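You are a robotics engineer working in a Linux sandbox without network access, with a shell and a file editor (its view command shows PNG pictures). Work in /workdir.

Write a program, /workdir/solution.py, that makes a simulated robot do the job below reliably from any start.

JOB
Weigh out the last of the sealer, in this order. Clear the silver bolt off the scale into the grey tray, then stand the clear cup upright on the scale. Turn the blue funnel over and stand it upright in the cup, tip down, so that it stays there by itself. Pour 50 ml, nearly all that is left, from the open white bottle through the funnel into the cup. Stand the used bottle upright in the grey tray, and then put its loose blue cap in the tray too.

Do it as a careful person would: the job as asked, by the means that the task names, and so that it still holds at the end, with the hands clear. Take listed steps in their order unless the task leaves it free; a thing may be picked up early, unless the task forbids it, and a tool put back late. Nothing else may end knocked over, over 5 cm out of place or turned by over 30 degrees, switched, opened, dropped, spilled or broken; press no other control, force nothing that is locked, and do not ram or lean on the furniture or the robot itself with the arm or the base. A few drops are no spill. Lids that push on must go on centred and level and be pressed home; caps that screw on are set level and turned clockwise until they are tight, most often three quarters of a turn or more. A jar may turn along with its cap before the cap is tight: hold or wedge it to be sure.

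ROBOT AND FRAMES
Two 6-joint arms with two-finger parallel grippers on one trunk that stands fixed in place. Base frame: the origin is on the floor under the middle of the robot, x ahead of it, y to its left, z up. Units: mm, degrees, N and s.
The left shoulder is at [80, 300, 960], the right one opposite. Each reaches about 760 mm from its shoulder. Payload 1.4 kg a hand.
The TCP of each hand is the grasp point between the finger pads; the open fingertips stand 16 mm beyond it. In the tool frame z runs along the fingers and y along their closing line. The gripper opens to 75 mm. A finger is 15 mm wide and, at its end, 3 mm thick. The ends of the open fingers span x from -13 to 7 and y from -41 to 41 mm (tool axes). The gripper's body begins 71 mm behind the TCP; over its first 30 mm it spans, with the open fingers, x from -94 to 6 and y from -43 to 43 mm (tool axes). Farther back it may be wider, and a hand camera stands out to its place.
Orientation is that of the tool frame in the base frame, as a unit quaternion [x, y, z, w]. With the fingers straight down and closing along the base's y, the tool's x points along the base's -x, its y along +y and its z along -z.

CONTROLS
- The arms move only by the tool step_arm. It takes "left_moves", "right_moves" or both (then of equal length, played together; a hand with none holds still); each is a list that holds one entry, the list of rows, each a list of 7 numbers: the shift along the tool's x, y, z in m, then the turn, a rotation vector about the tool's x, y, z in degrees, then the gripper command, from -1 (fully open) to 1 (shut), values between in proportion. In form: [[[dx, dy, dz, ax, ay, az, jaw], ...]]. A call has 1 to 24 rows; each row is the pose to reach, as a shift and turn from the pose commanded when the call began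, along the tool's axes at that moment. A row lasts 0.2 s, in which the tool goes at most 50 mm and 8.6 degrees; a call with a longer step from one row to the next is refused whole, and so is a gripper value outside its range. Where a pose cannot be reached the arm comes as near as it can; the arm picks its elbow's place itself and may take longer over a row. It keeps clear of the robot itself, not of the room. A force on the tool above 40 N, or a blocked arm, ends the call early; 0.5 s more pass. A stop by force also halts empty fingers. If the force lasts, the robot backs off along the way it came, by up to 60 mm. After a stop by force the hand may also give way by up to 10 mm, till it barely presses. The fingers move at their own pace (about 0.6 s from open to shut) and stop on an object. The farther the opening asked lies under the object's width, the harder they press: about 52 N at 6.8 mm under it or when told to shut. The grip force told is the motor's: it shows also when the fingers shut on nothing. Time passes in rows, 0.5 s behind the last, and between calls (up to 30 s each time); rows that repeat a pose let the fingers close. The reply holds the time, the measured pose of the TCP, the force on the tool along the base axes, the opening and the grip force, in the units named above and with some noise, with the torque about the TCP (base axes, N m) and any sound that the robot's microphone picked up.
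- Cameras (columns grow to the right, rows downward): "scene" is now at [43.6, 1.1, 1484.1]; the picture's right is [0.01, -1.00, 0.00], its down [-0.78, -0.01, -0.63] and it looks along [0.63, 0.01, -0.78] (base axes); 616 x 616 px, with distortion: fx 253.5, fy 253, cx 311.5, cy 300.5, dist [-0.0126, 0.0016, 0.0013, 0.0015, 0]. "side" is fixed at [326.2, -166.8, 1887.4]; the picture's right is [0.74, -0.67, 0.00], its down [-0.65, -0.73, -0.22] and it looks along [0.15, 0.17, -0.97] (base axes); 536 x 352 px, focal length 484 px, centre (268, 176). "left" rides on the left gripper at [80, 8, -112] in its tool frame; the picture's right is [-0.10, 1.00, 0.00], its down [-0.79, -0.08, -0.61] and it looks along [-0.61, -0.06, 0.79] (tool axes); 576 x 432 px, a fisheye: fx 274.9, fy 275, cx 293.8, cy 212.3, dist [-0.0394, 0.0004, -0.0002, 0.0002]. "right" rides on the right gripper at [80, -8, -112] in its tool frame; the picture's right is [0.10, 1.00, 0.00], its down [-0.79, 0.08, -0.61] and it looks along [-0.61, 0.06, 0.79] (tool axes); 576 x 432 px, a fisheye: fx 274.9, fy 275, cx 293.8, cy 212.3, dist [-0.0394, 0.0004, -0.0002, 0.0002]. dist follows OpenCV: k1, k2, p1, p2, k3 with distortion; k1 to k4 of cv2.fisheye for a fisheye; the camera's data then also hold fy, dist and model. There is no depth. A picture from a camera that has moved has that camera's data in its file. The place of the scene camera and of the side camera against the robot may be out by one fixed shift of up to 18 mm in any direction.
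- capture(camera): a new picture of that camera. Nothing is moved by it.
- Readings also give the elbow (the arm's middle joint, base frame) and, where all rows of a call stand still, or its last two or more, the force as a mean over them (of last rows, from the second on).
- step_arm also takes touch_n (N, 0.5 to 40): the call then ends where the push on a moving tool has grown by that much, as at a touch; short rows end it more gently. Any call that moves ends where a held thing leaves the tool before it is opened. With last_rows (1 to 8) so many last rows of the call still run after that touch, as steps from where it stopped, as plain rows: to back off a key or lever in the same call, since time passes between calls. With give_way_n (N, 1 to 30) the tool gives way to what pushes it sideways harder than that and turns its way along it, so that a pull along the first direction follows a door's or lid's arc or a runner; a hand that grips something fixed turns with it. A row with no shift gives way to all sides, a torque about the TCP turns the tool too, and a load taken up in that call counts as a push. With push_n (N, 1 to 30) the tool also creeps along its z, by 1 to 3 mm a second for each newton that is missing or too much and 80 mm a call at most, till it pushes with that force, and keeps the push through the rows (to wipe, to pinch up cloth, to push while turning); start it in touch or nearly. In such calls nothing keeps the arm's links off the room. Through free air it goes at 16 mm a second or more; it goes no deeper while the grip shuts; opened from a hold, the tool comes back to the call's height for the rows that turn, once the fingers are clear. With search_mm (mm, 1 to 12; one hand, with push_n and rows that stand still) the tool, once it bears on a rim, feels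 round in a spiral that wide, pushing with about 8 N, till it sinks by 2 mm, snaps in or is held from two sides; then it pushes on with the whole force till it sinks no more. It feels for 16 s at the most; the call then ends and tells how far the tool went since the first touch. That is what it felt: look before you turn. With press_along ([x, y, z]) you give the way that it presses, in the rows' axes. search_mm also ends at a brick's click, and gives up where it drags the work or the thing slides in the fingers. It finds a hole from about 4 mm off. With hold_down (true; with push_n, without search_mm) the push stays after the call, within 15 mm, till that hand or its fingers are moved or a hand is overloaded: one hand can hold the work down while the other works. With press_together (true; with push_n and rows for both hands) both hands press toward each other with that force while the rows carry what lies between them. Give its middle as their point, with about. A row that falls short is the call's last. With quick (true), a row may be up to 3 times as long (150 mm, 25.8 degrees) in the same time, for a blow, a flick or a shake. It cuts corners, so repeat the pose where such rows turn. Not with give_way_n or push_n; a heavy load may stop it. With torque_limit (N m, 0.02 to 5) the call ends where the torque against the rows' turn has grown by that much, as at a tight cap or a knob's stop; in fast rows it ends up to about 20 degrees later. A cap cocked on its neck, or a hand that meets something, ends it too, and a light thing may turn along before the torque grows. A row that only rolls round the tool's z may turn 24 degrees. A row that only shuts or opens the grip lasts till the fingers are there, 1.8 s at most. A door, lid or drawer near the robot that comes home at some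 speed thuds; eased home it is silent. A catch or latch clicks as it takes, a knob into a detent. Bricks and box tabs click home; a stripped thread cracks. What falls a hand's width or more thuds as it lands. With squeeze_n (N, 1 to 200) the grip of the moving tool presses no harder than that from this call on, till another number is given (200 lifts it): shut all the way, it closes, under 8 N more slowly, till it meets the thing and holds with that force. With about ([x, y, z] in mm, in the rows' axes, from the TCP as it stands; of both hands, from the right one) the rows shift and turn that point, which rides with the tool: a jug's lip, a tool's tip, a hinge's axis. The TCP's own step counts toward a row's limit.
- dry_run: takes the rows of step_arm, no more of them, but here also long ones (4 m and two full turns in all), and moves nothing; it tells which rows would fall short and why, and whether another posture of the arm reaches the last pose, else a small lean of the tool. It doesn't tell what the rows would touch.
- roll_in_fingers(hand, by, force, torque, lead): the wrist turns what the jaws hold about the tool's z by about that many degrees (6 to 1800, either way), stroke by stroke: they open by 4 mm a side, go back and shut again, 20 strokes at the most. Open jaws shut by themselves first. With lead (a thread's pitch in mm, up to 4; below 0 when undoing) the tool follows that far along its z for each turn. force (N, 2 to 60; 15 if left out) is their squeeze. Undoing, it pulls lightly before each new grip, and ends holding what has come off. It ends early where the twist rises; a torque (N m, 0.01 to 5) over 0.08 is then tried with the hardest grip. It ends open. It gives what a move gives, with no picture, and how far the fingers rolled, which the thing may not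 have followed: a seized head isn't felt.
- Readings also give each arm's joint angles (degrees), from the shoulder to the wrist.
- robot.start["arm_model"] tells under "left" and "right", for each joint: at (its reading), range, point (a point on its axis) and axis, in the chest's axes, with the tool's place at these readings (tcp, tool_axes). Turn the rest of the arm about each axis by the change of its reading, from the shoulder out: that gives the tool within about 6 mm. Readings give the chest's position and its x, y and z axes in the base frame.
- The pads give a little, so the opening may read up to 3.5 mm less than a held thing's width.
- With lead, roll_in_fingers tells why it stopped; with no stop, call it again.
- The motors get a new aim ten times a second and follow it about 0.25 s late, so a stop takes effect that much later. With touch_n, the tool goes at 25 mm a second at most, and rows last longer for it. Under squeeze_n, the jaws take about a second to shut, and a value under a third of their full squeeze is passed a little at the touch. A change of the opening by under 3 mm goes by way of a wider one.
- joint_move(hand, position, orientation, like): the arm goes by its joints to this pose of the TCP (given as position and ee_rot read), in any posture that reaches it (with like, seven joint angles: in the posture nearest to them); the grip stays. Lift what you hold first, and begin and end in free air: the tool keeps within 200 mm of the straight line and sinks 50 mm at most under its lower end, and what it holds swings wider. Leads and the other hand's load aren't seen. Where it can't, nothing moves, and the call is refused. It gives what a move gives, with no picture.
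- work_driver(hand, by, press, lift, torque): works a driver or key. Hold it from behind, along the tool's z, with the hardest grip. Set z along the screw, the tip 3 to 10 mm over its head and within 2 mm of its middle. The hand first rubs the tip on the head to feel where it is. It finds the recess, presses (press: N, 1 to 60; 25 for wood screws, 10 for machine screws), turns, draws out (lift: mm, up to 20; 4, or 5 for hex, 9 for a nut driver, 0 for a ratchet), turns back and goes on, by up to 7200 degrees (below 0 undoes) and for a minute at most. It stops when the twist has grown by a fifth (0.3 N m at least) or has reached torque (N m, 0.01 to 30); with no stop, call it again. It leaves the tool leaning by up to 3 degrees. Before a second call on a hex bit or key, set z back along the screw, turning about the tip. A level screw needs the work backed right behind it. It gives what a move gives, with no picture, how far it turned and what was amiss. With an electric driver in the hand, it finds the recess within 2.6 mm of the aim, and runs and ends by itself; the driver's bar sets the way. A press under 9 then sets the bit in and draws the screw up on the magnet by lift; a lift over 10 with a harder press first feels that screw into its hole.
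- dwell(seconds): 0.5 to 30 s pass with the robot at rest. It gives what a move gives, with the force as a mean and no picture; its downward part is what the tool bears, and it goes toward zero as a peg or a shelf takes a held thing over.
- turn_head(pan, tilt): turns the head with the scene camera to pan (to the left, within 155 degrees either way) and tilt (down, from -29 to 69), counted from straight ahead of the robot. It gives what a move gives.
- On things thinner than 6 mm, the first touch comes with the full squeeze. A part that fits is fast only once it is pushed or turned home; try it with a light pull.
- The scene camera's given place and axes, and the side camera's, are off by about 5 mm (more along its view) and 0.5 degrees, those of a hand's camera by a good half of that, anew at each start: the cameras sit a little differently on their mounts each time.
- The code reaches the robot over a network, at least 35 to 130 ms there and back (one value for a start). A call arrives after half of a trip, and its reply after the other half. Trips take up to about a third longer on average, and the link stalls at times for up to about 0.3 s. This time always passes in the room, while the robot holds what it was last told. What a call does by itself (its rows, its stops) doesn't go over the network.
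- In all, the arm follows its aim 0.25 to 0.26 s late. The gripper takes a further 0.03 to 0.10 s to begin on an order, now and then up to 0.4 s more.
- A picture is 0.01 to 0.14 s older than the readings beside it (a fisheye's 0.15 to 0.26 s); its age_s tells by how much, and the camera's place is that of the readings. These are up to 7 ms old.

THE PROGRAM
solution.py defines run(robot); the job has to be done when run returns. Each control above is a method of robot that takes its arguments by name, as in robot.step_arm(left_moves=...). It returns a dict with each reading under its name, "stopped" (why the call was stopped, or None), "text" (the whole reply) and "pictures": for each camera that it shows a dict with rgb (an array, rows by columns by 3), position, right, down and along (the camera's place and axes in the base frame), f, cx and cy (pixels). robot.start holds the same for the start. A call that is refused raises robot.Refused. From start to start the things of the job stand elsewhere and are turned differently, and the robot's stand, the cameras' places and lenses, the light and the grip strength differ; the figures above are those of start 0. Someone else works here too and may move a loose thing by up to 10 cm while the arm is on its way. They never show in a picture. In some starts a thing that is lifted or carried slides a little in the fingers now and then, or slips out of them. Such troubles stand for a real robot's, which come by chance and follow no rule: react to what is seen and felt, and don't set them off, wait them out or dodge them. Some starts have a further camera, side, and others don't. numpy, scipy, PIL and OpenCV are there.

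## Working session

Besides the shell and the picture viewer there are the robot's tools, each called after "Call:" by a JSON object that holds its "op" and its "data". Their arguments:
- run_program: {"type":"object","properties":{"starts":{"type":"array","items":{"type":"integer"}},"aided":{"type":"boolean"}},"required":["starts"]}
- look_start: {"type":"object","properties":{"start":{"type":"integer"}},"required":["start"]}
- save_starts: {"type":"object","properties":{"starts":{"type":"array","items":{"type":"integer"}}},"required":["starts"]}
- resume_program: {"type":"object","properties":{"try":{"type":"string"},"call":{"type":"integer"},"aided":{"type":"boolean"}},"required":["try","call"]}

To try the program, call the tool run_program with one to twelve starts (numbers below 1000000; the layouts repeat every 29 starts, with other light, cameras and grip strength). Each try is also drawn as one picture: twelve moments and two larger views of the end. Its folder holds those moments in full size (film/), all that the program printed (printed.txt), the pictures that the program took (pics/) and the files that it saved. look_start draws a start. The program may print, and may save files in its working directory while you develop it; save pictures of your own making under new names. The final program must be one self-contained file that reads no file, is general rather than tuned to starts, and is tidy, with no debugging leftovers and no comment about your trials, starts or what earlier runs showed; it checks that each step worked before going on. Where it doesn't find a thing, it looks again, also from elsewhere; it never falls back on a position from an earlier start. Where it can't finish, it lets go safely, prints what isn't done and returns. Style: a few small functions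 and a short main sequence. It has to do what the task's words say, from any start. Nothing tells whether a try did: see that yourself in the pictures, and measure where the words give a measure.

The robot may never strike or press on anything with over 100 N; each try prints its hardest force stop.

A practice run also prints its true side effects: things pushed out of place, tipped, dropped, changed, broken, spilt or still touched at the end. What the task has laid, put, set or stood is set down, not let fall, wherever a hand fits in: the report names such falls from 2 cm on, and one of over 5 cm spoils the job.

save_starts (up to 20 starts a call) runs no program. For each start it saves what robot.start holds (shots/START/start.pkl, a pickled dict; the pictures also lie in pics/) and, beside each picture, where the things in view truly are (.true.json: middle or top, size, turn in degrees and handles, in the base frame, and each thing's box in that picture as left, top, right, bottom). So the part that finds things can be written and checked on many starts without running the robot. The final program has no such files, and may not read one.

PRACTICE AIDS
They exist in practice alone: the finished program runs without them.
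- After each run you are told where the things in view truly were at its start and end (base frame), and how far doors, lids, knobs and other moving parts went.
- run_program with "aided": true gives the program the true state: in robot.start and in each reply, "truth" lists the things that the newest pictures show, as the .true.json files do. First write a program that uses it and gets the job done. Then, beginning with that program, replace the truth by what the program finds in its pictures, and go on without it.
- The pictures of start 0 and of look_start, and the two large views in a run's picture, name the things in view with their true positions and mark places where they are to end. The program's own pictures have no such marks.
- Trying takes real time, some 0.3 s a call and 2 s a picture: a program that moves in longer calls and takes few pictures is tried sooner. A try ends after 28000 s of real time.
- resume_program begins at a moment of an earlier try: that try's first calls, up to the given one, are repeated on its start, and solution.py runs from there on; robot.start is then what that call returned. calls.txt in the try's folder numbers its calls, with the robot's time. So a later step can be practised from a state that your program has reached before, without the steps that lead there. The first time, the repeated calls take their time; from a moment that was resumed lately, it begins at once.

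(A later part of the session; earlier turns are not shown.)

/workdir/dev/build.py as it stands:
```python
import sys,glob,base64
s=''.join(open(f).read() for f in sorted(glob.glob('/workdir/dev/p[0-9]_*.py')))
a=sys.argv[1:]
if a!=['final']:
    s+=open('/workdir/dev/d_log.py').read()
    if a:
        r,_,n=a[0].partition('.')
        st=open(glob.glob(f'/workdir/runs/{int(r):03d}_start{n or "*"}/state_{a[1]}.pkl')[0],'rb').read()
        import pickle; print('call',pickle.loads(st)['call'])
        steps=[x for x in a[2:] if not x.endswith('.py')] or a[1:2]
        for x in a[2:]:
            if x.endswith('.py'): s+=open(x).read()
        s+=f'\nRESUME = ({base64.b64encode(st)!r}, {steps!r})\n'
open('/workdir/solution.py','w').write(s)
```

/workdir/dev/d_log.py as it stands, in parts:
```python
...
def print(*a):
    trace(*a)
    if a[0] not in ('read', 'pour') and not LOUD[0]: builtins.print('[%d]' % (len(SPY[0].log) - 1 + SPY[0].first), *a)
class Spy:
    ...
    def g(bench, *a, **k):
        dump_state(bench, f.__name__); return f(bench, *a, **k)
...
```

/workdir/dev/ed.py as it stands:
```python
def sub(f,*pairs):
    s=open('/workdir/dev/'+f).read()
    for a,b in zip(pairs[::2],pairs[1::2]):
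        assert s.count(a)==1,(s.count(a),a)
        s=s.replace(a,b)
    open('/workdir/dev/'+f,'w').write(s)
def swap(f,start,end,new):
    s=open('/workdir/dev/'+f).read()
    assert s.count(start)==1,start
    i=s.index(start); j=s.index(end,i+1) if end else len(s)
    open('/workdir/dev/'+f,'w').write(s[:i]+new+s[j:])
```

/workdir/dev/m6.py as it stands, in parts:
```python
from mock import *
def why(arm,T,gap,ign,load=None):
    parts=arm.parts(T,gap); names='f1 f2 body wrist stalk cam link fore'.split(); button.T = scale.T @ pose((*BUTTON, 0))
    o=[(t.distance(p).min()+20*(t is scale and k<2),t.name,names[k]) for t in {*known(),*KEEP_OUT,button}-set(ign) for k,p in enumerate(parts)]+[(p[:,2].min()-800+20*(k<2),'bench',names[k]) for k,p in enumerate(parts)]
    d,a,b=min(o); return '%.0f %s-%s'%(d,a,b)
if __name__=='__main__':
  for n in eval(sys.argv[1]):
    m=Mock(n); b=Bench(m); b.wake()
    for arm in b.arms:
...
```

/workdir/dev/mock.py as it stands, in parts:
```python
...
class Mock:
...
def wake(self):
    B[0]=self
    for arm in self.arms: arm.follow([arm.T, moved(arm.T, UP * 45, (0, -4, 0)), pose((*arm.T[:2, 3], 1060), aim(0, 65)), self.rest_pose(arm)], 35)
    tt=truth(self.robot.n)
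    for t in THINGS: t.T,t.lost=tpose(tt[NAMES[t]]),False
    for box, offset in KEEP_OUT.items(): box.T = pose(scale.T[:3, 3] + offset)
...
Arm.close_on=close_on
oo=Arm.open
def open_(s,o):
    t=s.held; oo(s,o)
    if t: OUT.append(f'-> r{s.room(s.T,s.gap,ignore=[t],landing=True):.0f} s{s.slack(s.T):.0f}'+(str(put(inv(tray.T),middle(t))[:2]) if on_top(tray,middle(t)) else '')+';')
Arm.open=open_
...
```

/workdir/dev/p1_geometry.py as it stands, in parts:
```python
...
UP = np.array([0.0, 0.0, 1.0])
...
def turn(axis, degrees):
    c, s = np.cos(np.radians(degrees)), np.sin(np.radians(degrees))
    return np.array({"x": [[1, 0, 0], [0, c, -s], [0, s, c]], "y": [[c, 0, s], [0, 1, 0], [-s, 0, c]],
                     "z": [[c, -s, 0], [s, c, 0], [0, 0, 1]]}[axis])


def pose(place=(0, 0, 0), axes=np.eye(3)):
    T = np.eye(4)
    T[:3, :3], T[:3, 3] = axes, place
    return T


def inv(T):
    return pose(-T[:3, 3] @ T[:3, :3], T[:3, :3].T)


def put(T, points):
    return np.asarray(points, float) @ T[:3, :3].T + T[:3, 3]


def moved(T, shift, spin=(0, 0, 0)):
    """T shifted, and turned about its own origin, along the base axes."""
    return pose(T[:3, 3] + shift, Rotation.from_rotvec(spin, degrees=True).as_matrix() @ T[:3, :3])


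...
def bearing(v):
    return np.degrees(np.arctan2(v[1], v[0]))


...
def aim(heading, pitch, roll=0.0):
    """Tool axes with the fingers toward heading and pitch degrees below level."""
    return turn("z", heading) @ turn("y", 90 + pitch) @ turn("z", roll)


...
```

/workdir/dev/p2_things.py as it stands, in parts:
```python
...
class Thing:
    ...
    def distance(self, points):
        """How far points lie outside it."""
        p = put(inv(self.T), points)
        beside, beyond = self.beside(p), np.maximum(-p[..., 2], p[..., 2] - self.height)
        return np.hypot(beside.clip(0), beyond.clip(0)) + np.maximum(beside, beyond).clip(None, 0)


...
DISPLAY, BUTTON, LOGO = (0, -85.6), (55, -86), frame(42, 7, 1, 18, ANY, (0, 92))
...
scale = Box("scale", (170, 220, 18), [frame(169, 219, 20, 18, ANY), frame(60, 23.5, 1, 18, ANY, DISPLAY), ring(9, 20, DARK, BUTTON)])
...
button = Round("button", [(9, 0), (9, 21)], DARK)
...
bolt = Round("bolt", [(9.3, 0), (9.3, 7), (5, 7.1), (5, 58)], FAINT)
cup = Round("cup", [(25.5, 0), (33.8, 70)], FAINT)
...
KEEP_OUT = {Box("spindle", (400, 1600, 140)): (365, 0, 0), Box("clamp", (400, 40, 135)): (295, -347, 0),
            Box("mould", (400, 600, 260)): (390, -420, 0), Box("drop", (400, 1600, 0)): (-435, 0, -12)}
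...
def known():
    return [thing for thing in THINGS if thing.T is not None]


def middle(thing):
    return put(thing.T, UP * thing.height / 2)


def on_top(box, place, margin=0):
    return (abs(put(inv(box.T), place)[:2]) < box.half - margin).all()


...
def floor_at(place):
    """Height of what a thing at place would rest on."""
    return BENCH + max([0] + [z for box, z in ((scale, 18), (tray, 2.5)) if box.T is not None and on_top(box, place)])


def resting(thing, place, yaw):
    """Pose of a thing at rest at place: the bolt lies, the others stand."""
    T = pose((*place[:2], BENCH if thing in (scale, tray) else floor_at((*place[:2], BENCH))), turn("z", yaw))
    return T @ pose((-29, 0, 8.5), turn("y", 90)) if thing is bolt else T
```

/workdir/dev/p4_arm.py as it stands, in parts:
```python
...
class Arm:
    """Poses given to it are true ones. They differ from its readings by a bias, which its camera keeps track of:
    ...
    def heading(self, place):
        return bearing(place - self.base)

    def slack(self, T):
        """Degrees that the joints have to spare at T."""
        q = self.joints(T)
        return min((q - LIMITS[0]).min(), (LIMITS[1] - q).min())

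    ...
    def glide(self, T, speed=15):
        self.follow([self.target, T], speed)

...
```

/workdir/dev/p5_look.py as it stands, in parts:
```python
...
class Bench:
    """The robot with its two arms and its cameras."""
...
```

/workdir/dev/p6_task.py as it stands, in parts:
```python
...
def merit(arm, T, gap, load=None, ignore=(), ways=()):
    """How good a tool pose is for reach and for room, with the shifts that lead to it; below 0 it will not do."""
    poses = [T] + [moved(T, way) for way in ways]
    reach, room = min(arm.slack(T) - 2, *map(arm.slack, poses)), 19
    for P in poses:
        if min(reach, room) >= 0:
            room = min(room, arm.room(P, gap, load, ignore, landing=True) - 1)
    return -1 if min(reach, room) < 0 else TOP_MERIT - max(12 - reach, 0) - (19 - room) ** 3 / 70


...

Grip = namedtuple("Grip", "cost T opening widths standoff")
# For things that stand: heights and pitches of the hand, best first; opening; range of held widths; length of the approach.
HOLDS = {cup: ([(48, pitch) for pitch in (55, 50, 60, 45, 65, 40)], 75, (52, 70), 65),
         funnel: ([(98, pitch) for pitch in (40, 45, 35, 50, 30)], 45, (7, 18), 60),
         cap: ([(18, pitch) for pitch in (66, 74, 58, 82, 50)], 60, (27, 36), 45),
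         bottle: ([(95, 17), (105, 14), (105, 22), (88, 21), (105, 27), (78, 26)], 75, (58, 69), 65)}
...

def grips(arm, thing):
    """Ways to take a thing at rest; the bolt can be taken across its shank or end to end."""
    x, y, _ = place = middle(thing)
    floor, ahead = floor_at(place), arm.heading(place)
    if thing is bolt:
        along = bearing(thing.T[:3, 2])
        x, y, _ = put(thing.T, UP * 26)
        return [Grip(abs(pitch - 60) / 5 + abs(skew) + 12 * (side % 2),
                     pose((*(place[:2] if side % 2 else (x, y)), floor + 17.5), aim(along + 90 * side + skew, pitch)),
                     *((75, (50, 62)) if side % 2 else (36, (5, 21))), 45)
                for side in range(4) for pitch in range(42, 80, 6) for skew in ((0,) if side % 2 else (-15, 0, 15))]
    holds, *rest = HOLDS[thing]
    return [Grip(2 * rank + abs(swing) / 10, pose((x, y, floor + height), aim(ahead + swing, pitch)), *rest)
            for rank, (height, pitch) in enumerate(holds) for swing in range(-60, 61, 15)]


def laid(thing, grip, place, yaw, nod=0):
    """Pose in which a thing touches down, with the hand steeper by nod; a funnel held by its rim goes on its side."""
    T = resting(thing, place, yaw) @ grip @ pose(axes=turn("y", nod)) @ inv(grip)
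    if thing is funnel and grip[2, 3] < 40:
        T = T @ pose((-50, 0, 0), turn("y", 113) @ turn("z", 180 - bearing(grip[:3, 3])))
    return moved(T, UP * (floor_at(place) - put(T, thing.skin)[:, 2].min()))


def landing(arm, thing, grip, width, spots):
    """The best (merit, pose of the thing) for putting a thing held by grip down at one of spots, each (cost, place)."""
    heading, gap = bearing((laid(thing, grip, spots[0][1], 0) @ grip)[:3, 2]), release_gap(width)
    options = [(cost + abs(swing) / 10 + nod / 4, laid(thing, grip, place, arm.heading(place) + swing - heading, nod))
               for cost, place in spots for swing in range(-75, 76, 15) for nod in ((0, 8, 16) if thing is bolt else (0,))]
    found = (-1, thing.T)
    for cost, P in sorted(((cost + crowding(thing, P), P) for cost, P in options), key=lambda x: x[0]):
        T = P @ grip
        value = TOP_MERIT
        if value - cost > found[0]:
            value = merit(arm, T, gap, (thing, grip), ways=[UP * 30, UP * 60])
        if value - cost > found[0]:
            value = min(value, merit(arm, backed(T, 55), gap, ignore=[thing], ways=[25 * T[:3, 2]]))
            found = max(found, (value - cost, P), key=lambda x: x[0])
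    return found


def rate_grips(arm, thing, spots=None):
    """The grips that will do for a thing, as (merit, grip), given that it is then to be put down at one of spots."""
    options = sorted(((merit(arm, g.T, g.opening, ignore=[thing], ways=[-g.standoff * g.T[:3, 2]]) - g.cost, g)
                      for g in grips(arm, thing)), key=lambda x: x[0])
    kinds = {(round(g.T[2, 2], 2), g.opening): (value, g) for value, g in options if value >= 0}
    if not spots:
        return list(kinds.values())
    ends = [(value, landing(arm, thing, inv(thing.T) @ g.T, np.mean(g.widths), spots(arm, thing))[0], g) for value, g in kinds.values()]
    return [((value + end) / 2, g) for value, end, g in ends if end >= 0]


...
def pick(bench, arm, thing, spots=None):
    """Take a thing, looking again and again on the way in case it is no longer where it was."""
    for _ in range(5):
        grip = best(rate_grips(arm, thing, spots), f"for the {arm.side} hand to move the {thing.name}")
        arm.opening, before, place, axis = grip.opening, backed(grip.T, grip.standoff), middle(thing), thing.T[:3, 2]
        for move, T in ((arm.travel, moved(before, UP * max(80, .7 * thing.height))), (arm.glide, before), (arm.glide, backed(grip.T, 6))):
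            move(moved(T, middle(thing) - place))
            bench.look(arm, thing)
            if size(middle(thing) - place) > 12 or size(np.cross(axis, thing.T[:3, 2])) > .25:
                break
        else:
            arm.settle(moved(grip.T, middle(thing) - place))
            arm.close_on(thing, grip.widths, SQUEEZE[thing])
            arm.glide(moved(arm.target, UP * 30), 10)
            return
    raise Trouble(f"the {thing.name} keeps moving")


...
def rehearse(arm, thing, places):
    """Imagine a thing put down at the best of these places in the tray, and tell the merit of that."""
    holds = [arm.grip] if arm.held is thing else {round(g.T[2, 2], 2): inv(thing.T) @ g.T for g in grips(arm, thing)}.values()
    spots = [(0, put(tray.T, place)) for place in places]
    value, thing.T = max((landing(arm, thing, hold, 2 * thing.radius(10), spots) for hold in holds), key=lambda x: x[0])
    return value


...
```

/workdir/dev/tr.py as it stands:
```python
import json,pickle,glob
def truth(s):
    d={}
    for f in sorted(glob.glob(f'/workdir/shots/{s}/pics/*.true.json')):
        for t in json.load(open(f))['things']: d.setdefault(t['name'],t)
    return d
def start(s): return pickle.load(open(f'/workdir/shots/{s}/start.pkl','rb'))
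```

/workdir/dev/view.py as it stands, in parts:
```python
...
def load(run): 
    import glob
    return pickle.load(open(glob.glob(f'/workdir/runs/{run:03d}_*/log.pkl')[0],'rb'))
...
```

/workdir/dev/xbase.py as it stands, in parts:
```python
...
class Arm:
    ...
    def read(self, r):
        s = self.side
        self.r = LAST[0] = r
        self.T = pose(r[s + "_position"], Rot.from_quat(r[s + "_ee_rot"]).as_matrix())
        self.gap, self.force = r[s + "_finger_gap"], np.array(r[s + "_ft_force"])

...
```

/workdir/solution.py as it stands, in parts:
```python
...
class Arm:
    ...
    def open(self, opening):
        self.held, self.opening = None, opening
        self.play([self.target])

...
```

```bash
cd /workdir/dev; cat > m7.py <<'EOF'
from mock import *
import mock
rng=np.random.default_rng(0)
def G(kind):
    place=middle(bolt); floor=floor_at(place); along=bearing(bolt.T[:3,2]); out=[]
    for side in range(4):
        for pitch in range(36,80,6):
            if side%2: out.append(('p36' if pitch==36 else 'base',pose((*place[:2],floor+17.5),aim(along+90*side,pitch)),75)); continue
            for skew in (-30,-15,0,15,30):
                for z in (26,17,40):
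                    tag='+'.join([t for t,c in (('p36',pitch==36),('s30',abs(skew)==30),('z',z!=26)) if c]) or 'base'
                    out.append((tag,pose((*put(bolt.T,UP*z)[:2],floor+17.5),aim(along+90*side+skew,pitch)),40))
            for skew in (-45,-30,30,45):
                roll=-np.sign(skew)*20
                R=aim(along+90*side+skew,pitch,roll)
                if abs(R[:,1]@bolt.T[:3,2])>abs(aim(along+90*side+skew,pitch,-roll)[:,1]@bolt.T[:3,2]): R=aim(along+90*side+skew,pitch,-roll)
                out.append(('roll%d'%abs(skew),pose((*put(bolt.T,UP*26)[:2],floor+20),R),40))
    return out
for n in eval(sys.argv[1]):
    m=Mock(n); b=Bench(m); b.wake(); res=[]
    for k in range(60):
        bolt.T=resting(bolt,put(scale.T,(rng.uniform(-68,68),rng.uniform(-55,97),0)),rng.uniform(0,360)); ok=set()
        for arm in b.arms:
            for tag,T,o in G(0):
                if tag not in ok and arm.slack(T)>10 and merit(arm,T,o,ignore=[bolt],ways=[-45*T[:3,2]])>225: ok.add(tag)
        res.append(ok)
    f=lambda *tags: sum(any(set(t.split('+'))<={'base',*tags} for t in r) for r in res)
    print(n,scale.T[:2,3],'base',f(),{t:f(t) for t in ('p36','s30','z','roll30','roll45')},'p36+s30',f('p36','s30'),'p36+s30+z',f('p36','s30','z'),'all',f('p36','s30','z','roll30','roll45'),flush=True)
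EOF
export OMP_NUM_THREADS=1; (timeout 500 python3 m7.py "[18,17,7]" > o1 2>&1 &); timeout 500 python3 m7.py "[2,1,11,4]"; sleep 3; cat o1
```

```text
2 [620.  50.] base 35 {'p36': 36, 's30': 39, 'z': 37, 'roll30': 43, 'roll45': 42} p36+s30 40 p36+s30+z 46 all 47
1 [570.  50.] base 55 {'p36': 55, 's30': 58, 'z': 56, 'roll30': 58, 'roll45': 59} p36+s30 58 p36+s30+z 60 all 60
11 [570.   0.] base 58 {'p36': 59, 's30': 59, 'z': 59, 'roll30': 58, 'roll45': 59} p36+s30 60 p36+s30+z 60 all 60
4 [520. 100.] base 60 {'p36': 60, 's30': 60, 'z': 60, 'roll30': 60, 'roll45': 60} p36+s30 60 p36+s30+z 60 all 60
18 [620. 100.] base 42 {'p36': 44, 's30': 45, 'z': 46, 'roll30': 46, 'roll45': 48} p36+s30 47 p36+s30+z 50 all 52
17 [620.   0.] base 36 {'p36': 37, 's30': 39, 'z': 38, 'roll30': 41, 'roll45': 39} p36+s30 41 p36+s30+z 43 all 43
7 [570. 100.] base 57 {'p36': 57, 's30': 59, 'z': 57, 'roll30': 60, 'roll45': 60} p36+s30 59 p36+s30+z 59 all 60
```

```bash
cd /workdir/dev; cat > /tmp/e3.py <<'EOF'
from ed import *
swap('p6_task.py','def grips(','def laid(','''def grips(arm, thing):
    """Ways to take a thing at rest. The bolt is taken end to end or by its shank, which turns square to fingers set askew."""
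    x, y, _ = place = middle(thing)
    floor = floor_at(place)
    if thing is bolt:
        along, pitches = bearing(thing.T[:3, 2]), range(42, 80, 6)
        over = pose((x, y, floor + 17.5), turn("z", along))
        return [Grip(abs(pitch - 60) / 5 + 12, over @ pose(axes=aim(side, pitch)), 0, 75, (50, 62), 45)
                for side, pitch in product((90, -90), pitches)] + [
                Grip(abs(pitch - 60) / 5 + abs(skew) + abs(at) / 3, over @ pose((at, 0, 0), aim(side + skew, pitch)), skew,
                     36 + abs(skew) / 4, (5, 21), 45)
                for (side, at), pitch, skew in product(((0, -8), (0, -20), (180, 2), (180, 14)), pitches, range(-30, 31, 15))]
    holds, *rest = HOLDS[thing]
    return [Grip(2 * rank + abs(swing) / 10, pose((x, y, floor + height), aim(arm.heading(place) + swing, pitch)), 0, *rest)
            for rank, (height, pitch) in enumerate(holds) for swing in range(-60, 61, 15)]


def hold(thing, T, skew):
    """Pose of the tool in the frame of a thing, once the fingers have closed at T."""
    return inv(thing.T) @ moved(T, 0, -UP * skew)


''')
sub('p6_task.py','"cost T opening widths standoff"','"cost T skew opening widths standoff"',
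'(round(g.T[2, 2], 2), g.opening): (value, g)','(round(g.T[2, 2], 2), g.widths): (value, g)',
'landing(arm, thing, inv(thing.T) @ g.T, np.mean','landing(arm, thing, hold(thing, g.T, g.skew), np.mean',
'''            arm.glide(moved(arm.target, UP * 30), 10)
            return''','''            arm.grip = hold(thing, arm.T, grip.skew)
            arm.glide(moved(arm.target, UP * 30), 10)
            return''',
'{round(g.T[2, 2], 2): inv(thing.T) @ g.T for g in grips(arm, thing)}','{round(g.T[2, 2], 2): hold(thing, g.T, 0) for g in grips(arm, thing)}')
EOF
PYTHONPATH=. python3 /tmp/e3.py; cat > mk.sh <<'EOF'
export OMP_NUM_THREADS=1
timeout 1500 python3 mock.py "range(0,29,2)" > o1 2>&1 &
timeout 1500 python3 mock.py "range(1,29,2)" > o2 2>&1; wait
cat o1 o2 | sed -E 's/ l:cup.*r:bottle/ r:bottle/; s/ R[01]\.[0-9].* poured//' | sort -n
EOF
bash mk.sh
```

```text
0 r:bolt p54 w13 r18 s17 -> r12 s29[ 1. 11.]; r:bottle p17 w64 r29 s22 pour 80 50 39 13 50 -> r17 s53[53. 24.]; r:cap p58 w32 r20 s65 -> r13 s22[-36. -14.]; 153 704 26s
1 r:bolt p54 w56 r19 s26 -> r13 s33[ 27. -30.]; r:bottle p17 w64 r27 s21 pour 60 55 40 23 51 -> r17 s47[53. 24.]; r:cap p66 w32 r20 s66 -> r11 s26[-36. -14.]; 155 682 37s
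2 r:bolt p42 w13 r19 s7 -> r6 s41[ 1. 23.]; r:bottle p17 w64 r29 s21 pour 80 50 39 13 50 -> r24 s52[ 52. -28.]; r:cap p50 w32 r21 s66 -> r7 s35[-52. -15.]; 152 697 23s
3 r:bolt p60 w13 r19 s36 -> r14 s61[-1. 16.]; r:bottle p22 w64 r52 s20 pour 90 45 40 20 50 -> r44 s46[51. 28.]; r:cap p66 w32 r20 s55 -> r7 s35[-54. -24.]; 147 700 41s
4 r:bolt p42 w13 r15 s5 -> r18 s61[0. 9.]; r:bottle p17 w64 r30 s13 pour 70 50 39 19 50 -> r16 s33[-52.  24.]; r:cap p66 w32 r20 s66 -> r9 s56[51. -3.]; 153 696 28s
5 r:bolt p48 w13 r19 s25 -> r14 s63[ 3. -1.]; r:bottle p17 w64 r29 s20 pour 70 50 39 15 50 -> r16 s44[-50. -27.]; r:cap p58 w32 r20 s65 -> r9 s57[54. -2.]; 154 700 30s
6 r:bolt p48 w13 r19 s35 -> r6 s55[  2. -16.]; r:bottle p17 w64 r30 s17 pour 70 50 39 15 50 -> r25 s46[ 52. -28.]; r:cap p66 w32 r20 s66 -> r5 s35[-37. -41.]; 152 691 26s
7 l:bolt p66 w13 r19 s29 -> r11 s34; r:bolt p42 w13 r20 s18 -> r-1 s20[62. 29.]; r:bottle p17 w64 r28 s41 pour 80 50 41 20 50 -> r14 s57[ 51. -24.]; r:cap p50 w32 r21 s64 -> r2 s50[-41.  28.]; 179 801 31s
8 r:bolt p42 w13 r14 s21 -> r7 s53[  9. -39.]; r:bottle p27 w64 r60 s24 pour 90 60 29 15 51 -> r13 s67[37. 25.]; r:cap p58 w32 r20 s65 -> r7 s62[-55.  -0.]; 152 685 24s
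9 l:bolt p54 w13 r19 s13 -> r11 s53; r:bolt p42 w56 r20 s39 -> r7 s53[-15. -23.]; r:bottle p17 w64 r29 s23 pour 70 55 37 27 51 -> r25 s43[51. 28.]; r:cap p66 w32 r20 s56 -> r6 s34[-54.  29.]; 180 810 28s
10 r:bolt p42 w13 r20 s26 -> r6 s24[-22. -37.]; r:bottle p27 w64 r56 s31 pour 90 60 29 15 51 -> r13 s64[-37.  27.]; r:cap p58 w32 r20 s65 -> r11 s57[ 54. -11.]; 152 687 36s
11 r:bolt p60 w13 r13 s23 -> r3 s41[-0. 29.]; r:bottle p17 w64 r29 s23 pour 80 50 49 16 51 -> r25 s46[-52.  28.]; r:cap p66 w32 r20 s67 -> r8 s29[51. 28.]; 153 704 32s
12 r:bolt p42 w13 r20 s6 -> r11 s30[  2. -30.]; r:bottle p17 w64 r29 s25 pour 70 55 38 23 51 -> r12 s58[-51.  24.]; r:cap p50 w32 r21 s67 -> r10 s30[54. -2.]; 156 701 26s
13 r:bolt p48 w56 r19 s14 -> r10 s45[24. 30.]; r:bottle p17 w64 r29 s18 pour 80 50 39 19 50 -> r17 s48[ 51. -24.]; r:cap p66 w32 r20 s56 -> r10 s37[-41.  15.]; 153 697 26s
14 r:bolt p54 w13 r19 s24 -> r13 s42[ -2. -11.]; r:bottle p17 w64 r29 s18 pour 70 50 39 19 50 -> r14 s47[-53. -24.]; r:cap p66 w32 r20 s66 -> r14 s24[36. 27.]; 152 690 23s
15 r:bolt p60 w13 r19 s35 -> r6 s58[ -0. -29.]; r:bottle p17 w64 r29 s21 pour 70 50 39 30 50 -> r20 s42[ 51. -28.]; r:cap p58 w32 r21 s54 -> r7 s64[-52. -29.]; 156 699 42s
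16 l:bolt p66 w13 r15 s44 -> r11 s31; r:bolt p42 w13 r20 s18 -> r18 s67[1. 9.]; r:bottle p17 w64 r29 s29 pour 70 55 38 27 51 -> r21 s42[53. 24.]; r:cap p66 w32 r20 s56 -> r12 s54[-36. -28.]; 180 795 31s
17 r:bolt p42 w13 r11 s19 -> r5 s28[ 3. 11.]; r:bottle p17 w64 r29 s22 pour 80 50 39 24 50 -> r13 s50[-51.  24.]; r:cap p50 w32 r21 s59 -> r5 s22[ 54. -15.]; 151 696 25s
18 l:bolt p60 w13 r16 s2 -> r12 s25; r:bolt p48 w13 r18 s4 -> r10 s26[-24.  42.]; r:bottle p22 w64 r51 s21 pour 100 60 29 6 50 -> r7 s62[-38. -24.]; r:cap p58 w32 r20 s55 -> r10 s50[53. 16.]; 178 786 35s
19 l:bolt p48 w13 r19 s15 -> r11 s57; r:bolt p42 w13 r17 s9 -> r13 s25[-23.  27.]; r:bottle p27 w64 r60 s24 pour 90 60 29 15 51 -> r13 s59[-37. -25.]; r:cap p58 w32 r20 s65 -> r7 s56[54.  2.]; 175 774 27s
20 r:bolt p54 w13 r20 s46 -> r14 s62[ -3. -12.]; r:bottle p17 w64 r27 s18 pour 80 45 56 12 50 -> r15 s40[-53. -24.]; r:cap p66 w32 r20 s55 -> r13 s44[36. 14.]; 149 688 31s
21 l:bolt p48 w56 r19 s10 -> r11 s61; r:bolt p54 w13 r19 s20 -> r7 s42[-2. 30.]; r:bottle p17 w64 r29 s19 pour 80 50 39 19 50 -> r25 s44[51. 28.]; r:cap p58 w32 r20 s68 -> r6 s42[-53.  29.]; 176 795 24s
22 r:bolt p42 w13 r9 s20 -> r12 s33[-15. -23.]; r:bottle p17 w64 r29 s23 pour 60 55 37 22 51 -> r25 s45[-53.  28.]; r:cap p66 w32 r20 s66 -> r8 s24[37. 28.]; 155 690 20s
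23 r:bolt p54 w56 r18 s11 -> r12 s37[-23.  26.]; r:bottle p17 w64 r30 s15 pour 80 45 53 10 50 -> r26 s42[-37. -27.]; r:cap p58 w32 r21 s46 -> r10 s50[54. -2.]; 149 688 40s
24 r:bolt p48 w13 r19 s25 -> r14 s24[-2. -2.]; r:bottle p22 w64 r51 s14 pour 80 50 33 16 51 -> r7 s60[50. 25.]; r:cap p58 w32 r21 s54 -> r12 s70[-55.  -2.]; 153 694 35s
25 r:bolt p48 w13 r19 s4 -> r10 s47[-24. -22.]; r:bottle p17 w64 r30 s16 pour 70 50 39 26 50 -> r25 s46[-37.  28.]; r:cap p58 w32 r21 s57 -> r10 s56[ 53. -10.]; 156 713 43s
26 l:bolt p48 w13 r19 s15 -> r11 s59; r:bolt p42 w13 r17 s8 -> r2 s54[56. 39.]; r:bottle p22 w64 r51 s23 pour 80 55 32 23 50 -> r20 s63[-11.  26.]; r:cap p50 w32 r21 s55 -> r1 s70[ 55. -12.]; 181 799 34s
27 r:bolt p54 w13 r20 s49 -> r10 s61[-10.  38.]; r:bottle p22 w64 r51 s22 pour 90 50 34 20 50 -> r23 s52[-36. -25.]; r:cap p58 w32 r21 s46 -> r7 s64[54. -1.]; 156 710 47s
28 l:bolt p48 w13 r19 s23 -> r11 s57; r:bolt p60 w56 r19 s19 -> r11 s22[-28.  29.]; r:bottle p17 w64 r29 s18 pour 70 50 39 15 50 -> r13 s47[-53. -24.]; r:cap p58 w32 r20 s65 -> r9 s44[36. 14.]; 176 792 40s
```

```bash
cd /workdir/dev; python3 - <<'EOF'
from ed import *
sub('p6_task.py','TOP_MERIT - max(12 - reach, 0)','TOP_MERIT - 2 * max(12 - reach, 0)')
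sub('mock.py','''oo=Arm.open
''','''def why(arm,T,gap,ign,load=None):
    parts=arm.parts(T,gap); names='f1 f2 body wrist stalk cam link fore load'.split(); button.T = scale.T @ pose((*BUTTON, 0))
    if load: parts.append(put(load.T,load.skin))
    o=[(t.distance(p).min()+20*(t is scale and k%8<2),t.name,names[k]) for t in {*known(),*KEEP_OUT,button}-set(ign) for k,p in enumerate(parts)]
    return ','.join('%.0f %s-%s'%x for x in sorted(o)[:4] if x[0]<15)
oo=Arm.open
''',"if on_top(tray,middle(t)) else '')+';')","+why(s,s.T,s.gap,[t],t) if on_top(tray,middle(t)) else '')+';')")
EOF
export OMP_NUM_THREADS=1; (timeout 500 python3 mock.py "[7,17,11,9]" > o1 2>&1 &); timeout 500 python3 mock.py "[26,6,15,10]" > o2; sleep 3; cat o1 o2 | sed -E 's/ l:cup.*r:bottle/ r:bottle/; s/ R[01]\.[0-9].* poured//'
```

```text
7 l:bolt p66 w13 r19 s29 -> r11 s34; r:bolt p42 w13 r20 s18 -> r10 s29[12.  3.]12 tray-body,12 tray-f2,13 clamp-body; r:bottle p17 w64 r28 s41 pour 80 50 41 20 50 -> r23 s47[-53.  28.]9 tray-load; r:cap p50 w32 r21 s64 -> r4 s31[49.  2.]4 bolt-f2,10 tray-f1,15 bolt-load,15 bottle-f2; 178 800 28s
17 r:bolt p42 w13 r11 s19 -> r4 s25[-10.  -2.]4 tray-body,6 tray-f2; r:bottle p17 w64 r29 s22 pour 80 50 39 24 50 -> r13 s50[-51.  24.]8 bolt-load,12 tray-load,13 tray-cam; r:cap p50 w32 r21 s59 -> r11 s28[ 41. -15.]11 tray-f2,13 tray-body; 151 696 31s
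11 r:bolt p60 w13 r13 s23 -> r3 s41[-0. 29.]3 tray-f1,7 tray-f2,13 tray-load,14 clamp-body; r:bottle p17 w64 r29 s25 pour 70 50 39 26 50 -> r25 s46[-52.  28.]9 tray-load,13 bolt-load; r:cap p66 w32 r20 s67 -> r8 s29[51. 28.]8 tray-f1; 154 701 29s
9 l:bolt p54 w13 r19 s13 -> r11 s53; r:bolt p42 w56 r20 s39 -> r7 s53[-15. -23.]12 tray-stalk,15 tray-f2; r:bottle p17 w64 r29 s25 pour 80 50 39 19 50 -> r25 s43[51. 28.]9 tray-load; r:cap p66 w32 r20 s56 -> r6 s34[-54.  29.]6 tray-f2; 177 811 38s
26 l:bolt p48 w13 r19 s15 -> r11 s59; r:bolt p42 w13 r20 s33 -> r4 s54[56. 38.]4 tray-f2,11 tray-load; r:bottle p22 w64 r51 s23 pour 80 55 32 23 50 -> r20 s63[-11.  26.]10 bolt-load,13 tray-load; r:cap p50 w32 r21 s55 -> r1 s70[ 55. -12.]1 tray-f2,8 bottle-body,8 tray-f1,11 bolt-f2; 181 801 36s
6 r:bolt p48 w13 r19 s35 -> r6 s55[  2. -16.]6 tray-f2,9 tray-body,12 tray-f1; r:bottle p17 w64 r30 s17 pour 70 50 39 15 50 -> r25 s46[ 52. -28.]9 tray-load,14 bolt-load; r:cap p66 w32 r20 s66 -> r5 s35[-37. -41.]5 bolt-f2,7 tray-f2,10 bottle-f2,11 tray-f1; 152 691 31s
15 r:bolt p60 w13 r19 s35 -> r6 s58[ -0. -29.]6 tray-f1,9 tray-f2,13 tray-load; r:bottle p17 w64 r29 s21 pour 70 50 39 30 50 -> r20 s42[ 51. -28.]10 tray-load,14 bolt-load; r:cap p58 w32 r21 s54 -> r7 s64[-52. -29.]7 tray-f1; 156 699 34s
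10 r:bolt p42 w13 r20 s26 -> r6 s24[-22. -37.]6 tray-cam,11 tray-f1; r:bottle p27 w64 r56 s31 pour 90 60 29 15 51 -> r13 s64[-37.  27.]11 tray-load,13 tray-cam; r:cap p58 w32 r20 s65 -> r11 s57[ 54. -11.]11 tray-f2,13 tray-f1,14 bottle-body; 152 687 27s
```

```bash
cd /workdir/dev; python3 - <<'EOF'
from ed import *
sub('p6_task.py','((0, 8, 16) if thing is bolt else (0,))','((0, 8, 16) if thing in (bolt, cap) else (0,))')
EOF
export OMP_NUM_THREADS=1; timeout 300 python3 bb.py; (timeout 200 python3 mock.py "[7]" > o1 2>&1 &); timeout 200 python3 mock.py "[26]" > o2; sleep 3; cat o1 o2 | sed -E 's/ l:cup.*r:bottle/ r:bottle/; s/ R[01]\.[0-9].* poured//'; python3 build.py
```

```text
W 32 fit 0.34 0.36 0.78 | along 3.0 6.7 8.2 | across 1.2 4.0 15.3 | yaw 3.0 8.9 15.0 | flips 10 | false 0.25 0.30 0.33
M 93 fit 0.28 0.52 0.77 | along 1.1 4.7 111.4 | across 0.9 4.2 21.5 | yaw 2.0 5.0 89.0 | flips 3 | false 0.19 0.26 0.31
N 46 fit 0.52 0.55 0.78 | along 2.3 4.7 9.5 | across 1.2 5.4 7.6 | yaw 1.0 5.0 8.0 | flips 0 | false 0.18 0.30 0.32
T 12 fit 0.41 0.41 0.58 | along 5.4 11.4 15.5 | across 1.8 5.0 6.8 | yaw 1.5 3.0 11.0 | flips 0 | false 0.16 0.18 0.19
M10.41:17 0.52/0.11(-11,1,8); W11.1:W 0.69/0.25(-1,-1,-9); N11.2:15 0.86/0.21(1,6,4); N11.2:19 0.74/0.30(-2,7,7); T11.2:81 0.41/0.13(11,-3,1); W11.4:W 0.34/0.27(5,-4,0); W11.7:W 0.88/0.23(-6,0,12); N11.7:19 0.69/0.24(-9,0,0); W12.21:W 0.38/0.26(-8,15,15); M12.21:12 0.52/0.15(-0,6,6); M12.21:39 0.81/0.26(-1,5,5); T12.47:63 0.53/0.19(2,1,-11); T12.6:41 0.55/0.14(-15,-1,1); N12.60:15 0.80/0.16(0,7,4); N12.60:18 0.73/0.24(0,8,7); M12.60:35 0.28/0.27(-111,22,-89); N12.60:72 0.82/0.18(1,6,1); N12.60:75 0.81/0.19(1,5,4); M12.60:107 0.72/0.18(0,5,-1); N12.7:30 0.75/0.24(-10,1,0); T12.7:93 0.41/0.13(11,1,3) 251s
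7 l:bolt p66 w13 r19 s29 -> r11 s34; r:bolt p42 w13 r20 s18 -> r10 s29[12.  3.]12 tray-body,12 tray-f2,13 clamp-body; r:bottle p17 w64 r28 s41 pour 80 50 41 20 50 -> r23 s47[-53.  28.]9 tray-load; r:cap p50 w32 r21 s64 -> r4 s31[49.  2.]4 bolt-f2,10 tray-f1,15 bolt-load,15 bottle-f2; 178 800 42s
26 l:bolt p48 w13 r19 s15 -> r11 s59; r:bolt p42 w13 r20 s33 -> r4 s54[56. 38.]4 tray-f2,11 tray-load; r:bottle p22 w64 r51 s23 pour 80 55 32 23 50 -> r20 s63[-11.  26.]10 bolt-load,13 tray-load; r:cap p50 w32 r21 s55 -> r1 s70[ 55. -12.]1 tray-f2,8 bottle-body,8 tray-f1,11 bolt-f2; 181 801 63s
```

```bash
cd /workdir/dev; python3 - <<'EOF'
from ed import *
sub('p6_task.py','((0, 8, 16) if thing in (bolt, cap) else (0,))','((0, 8, 16) if thing is bolt else (0,))')
EOF
python3 build.py; python3 -c "import ast;ast.parse(open('/workdir/solution.py').read())"
```

```text
(no output)
```

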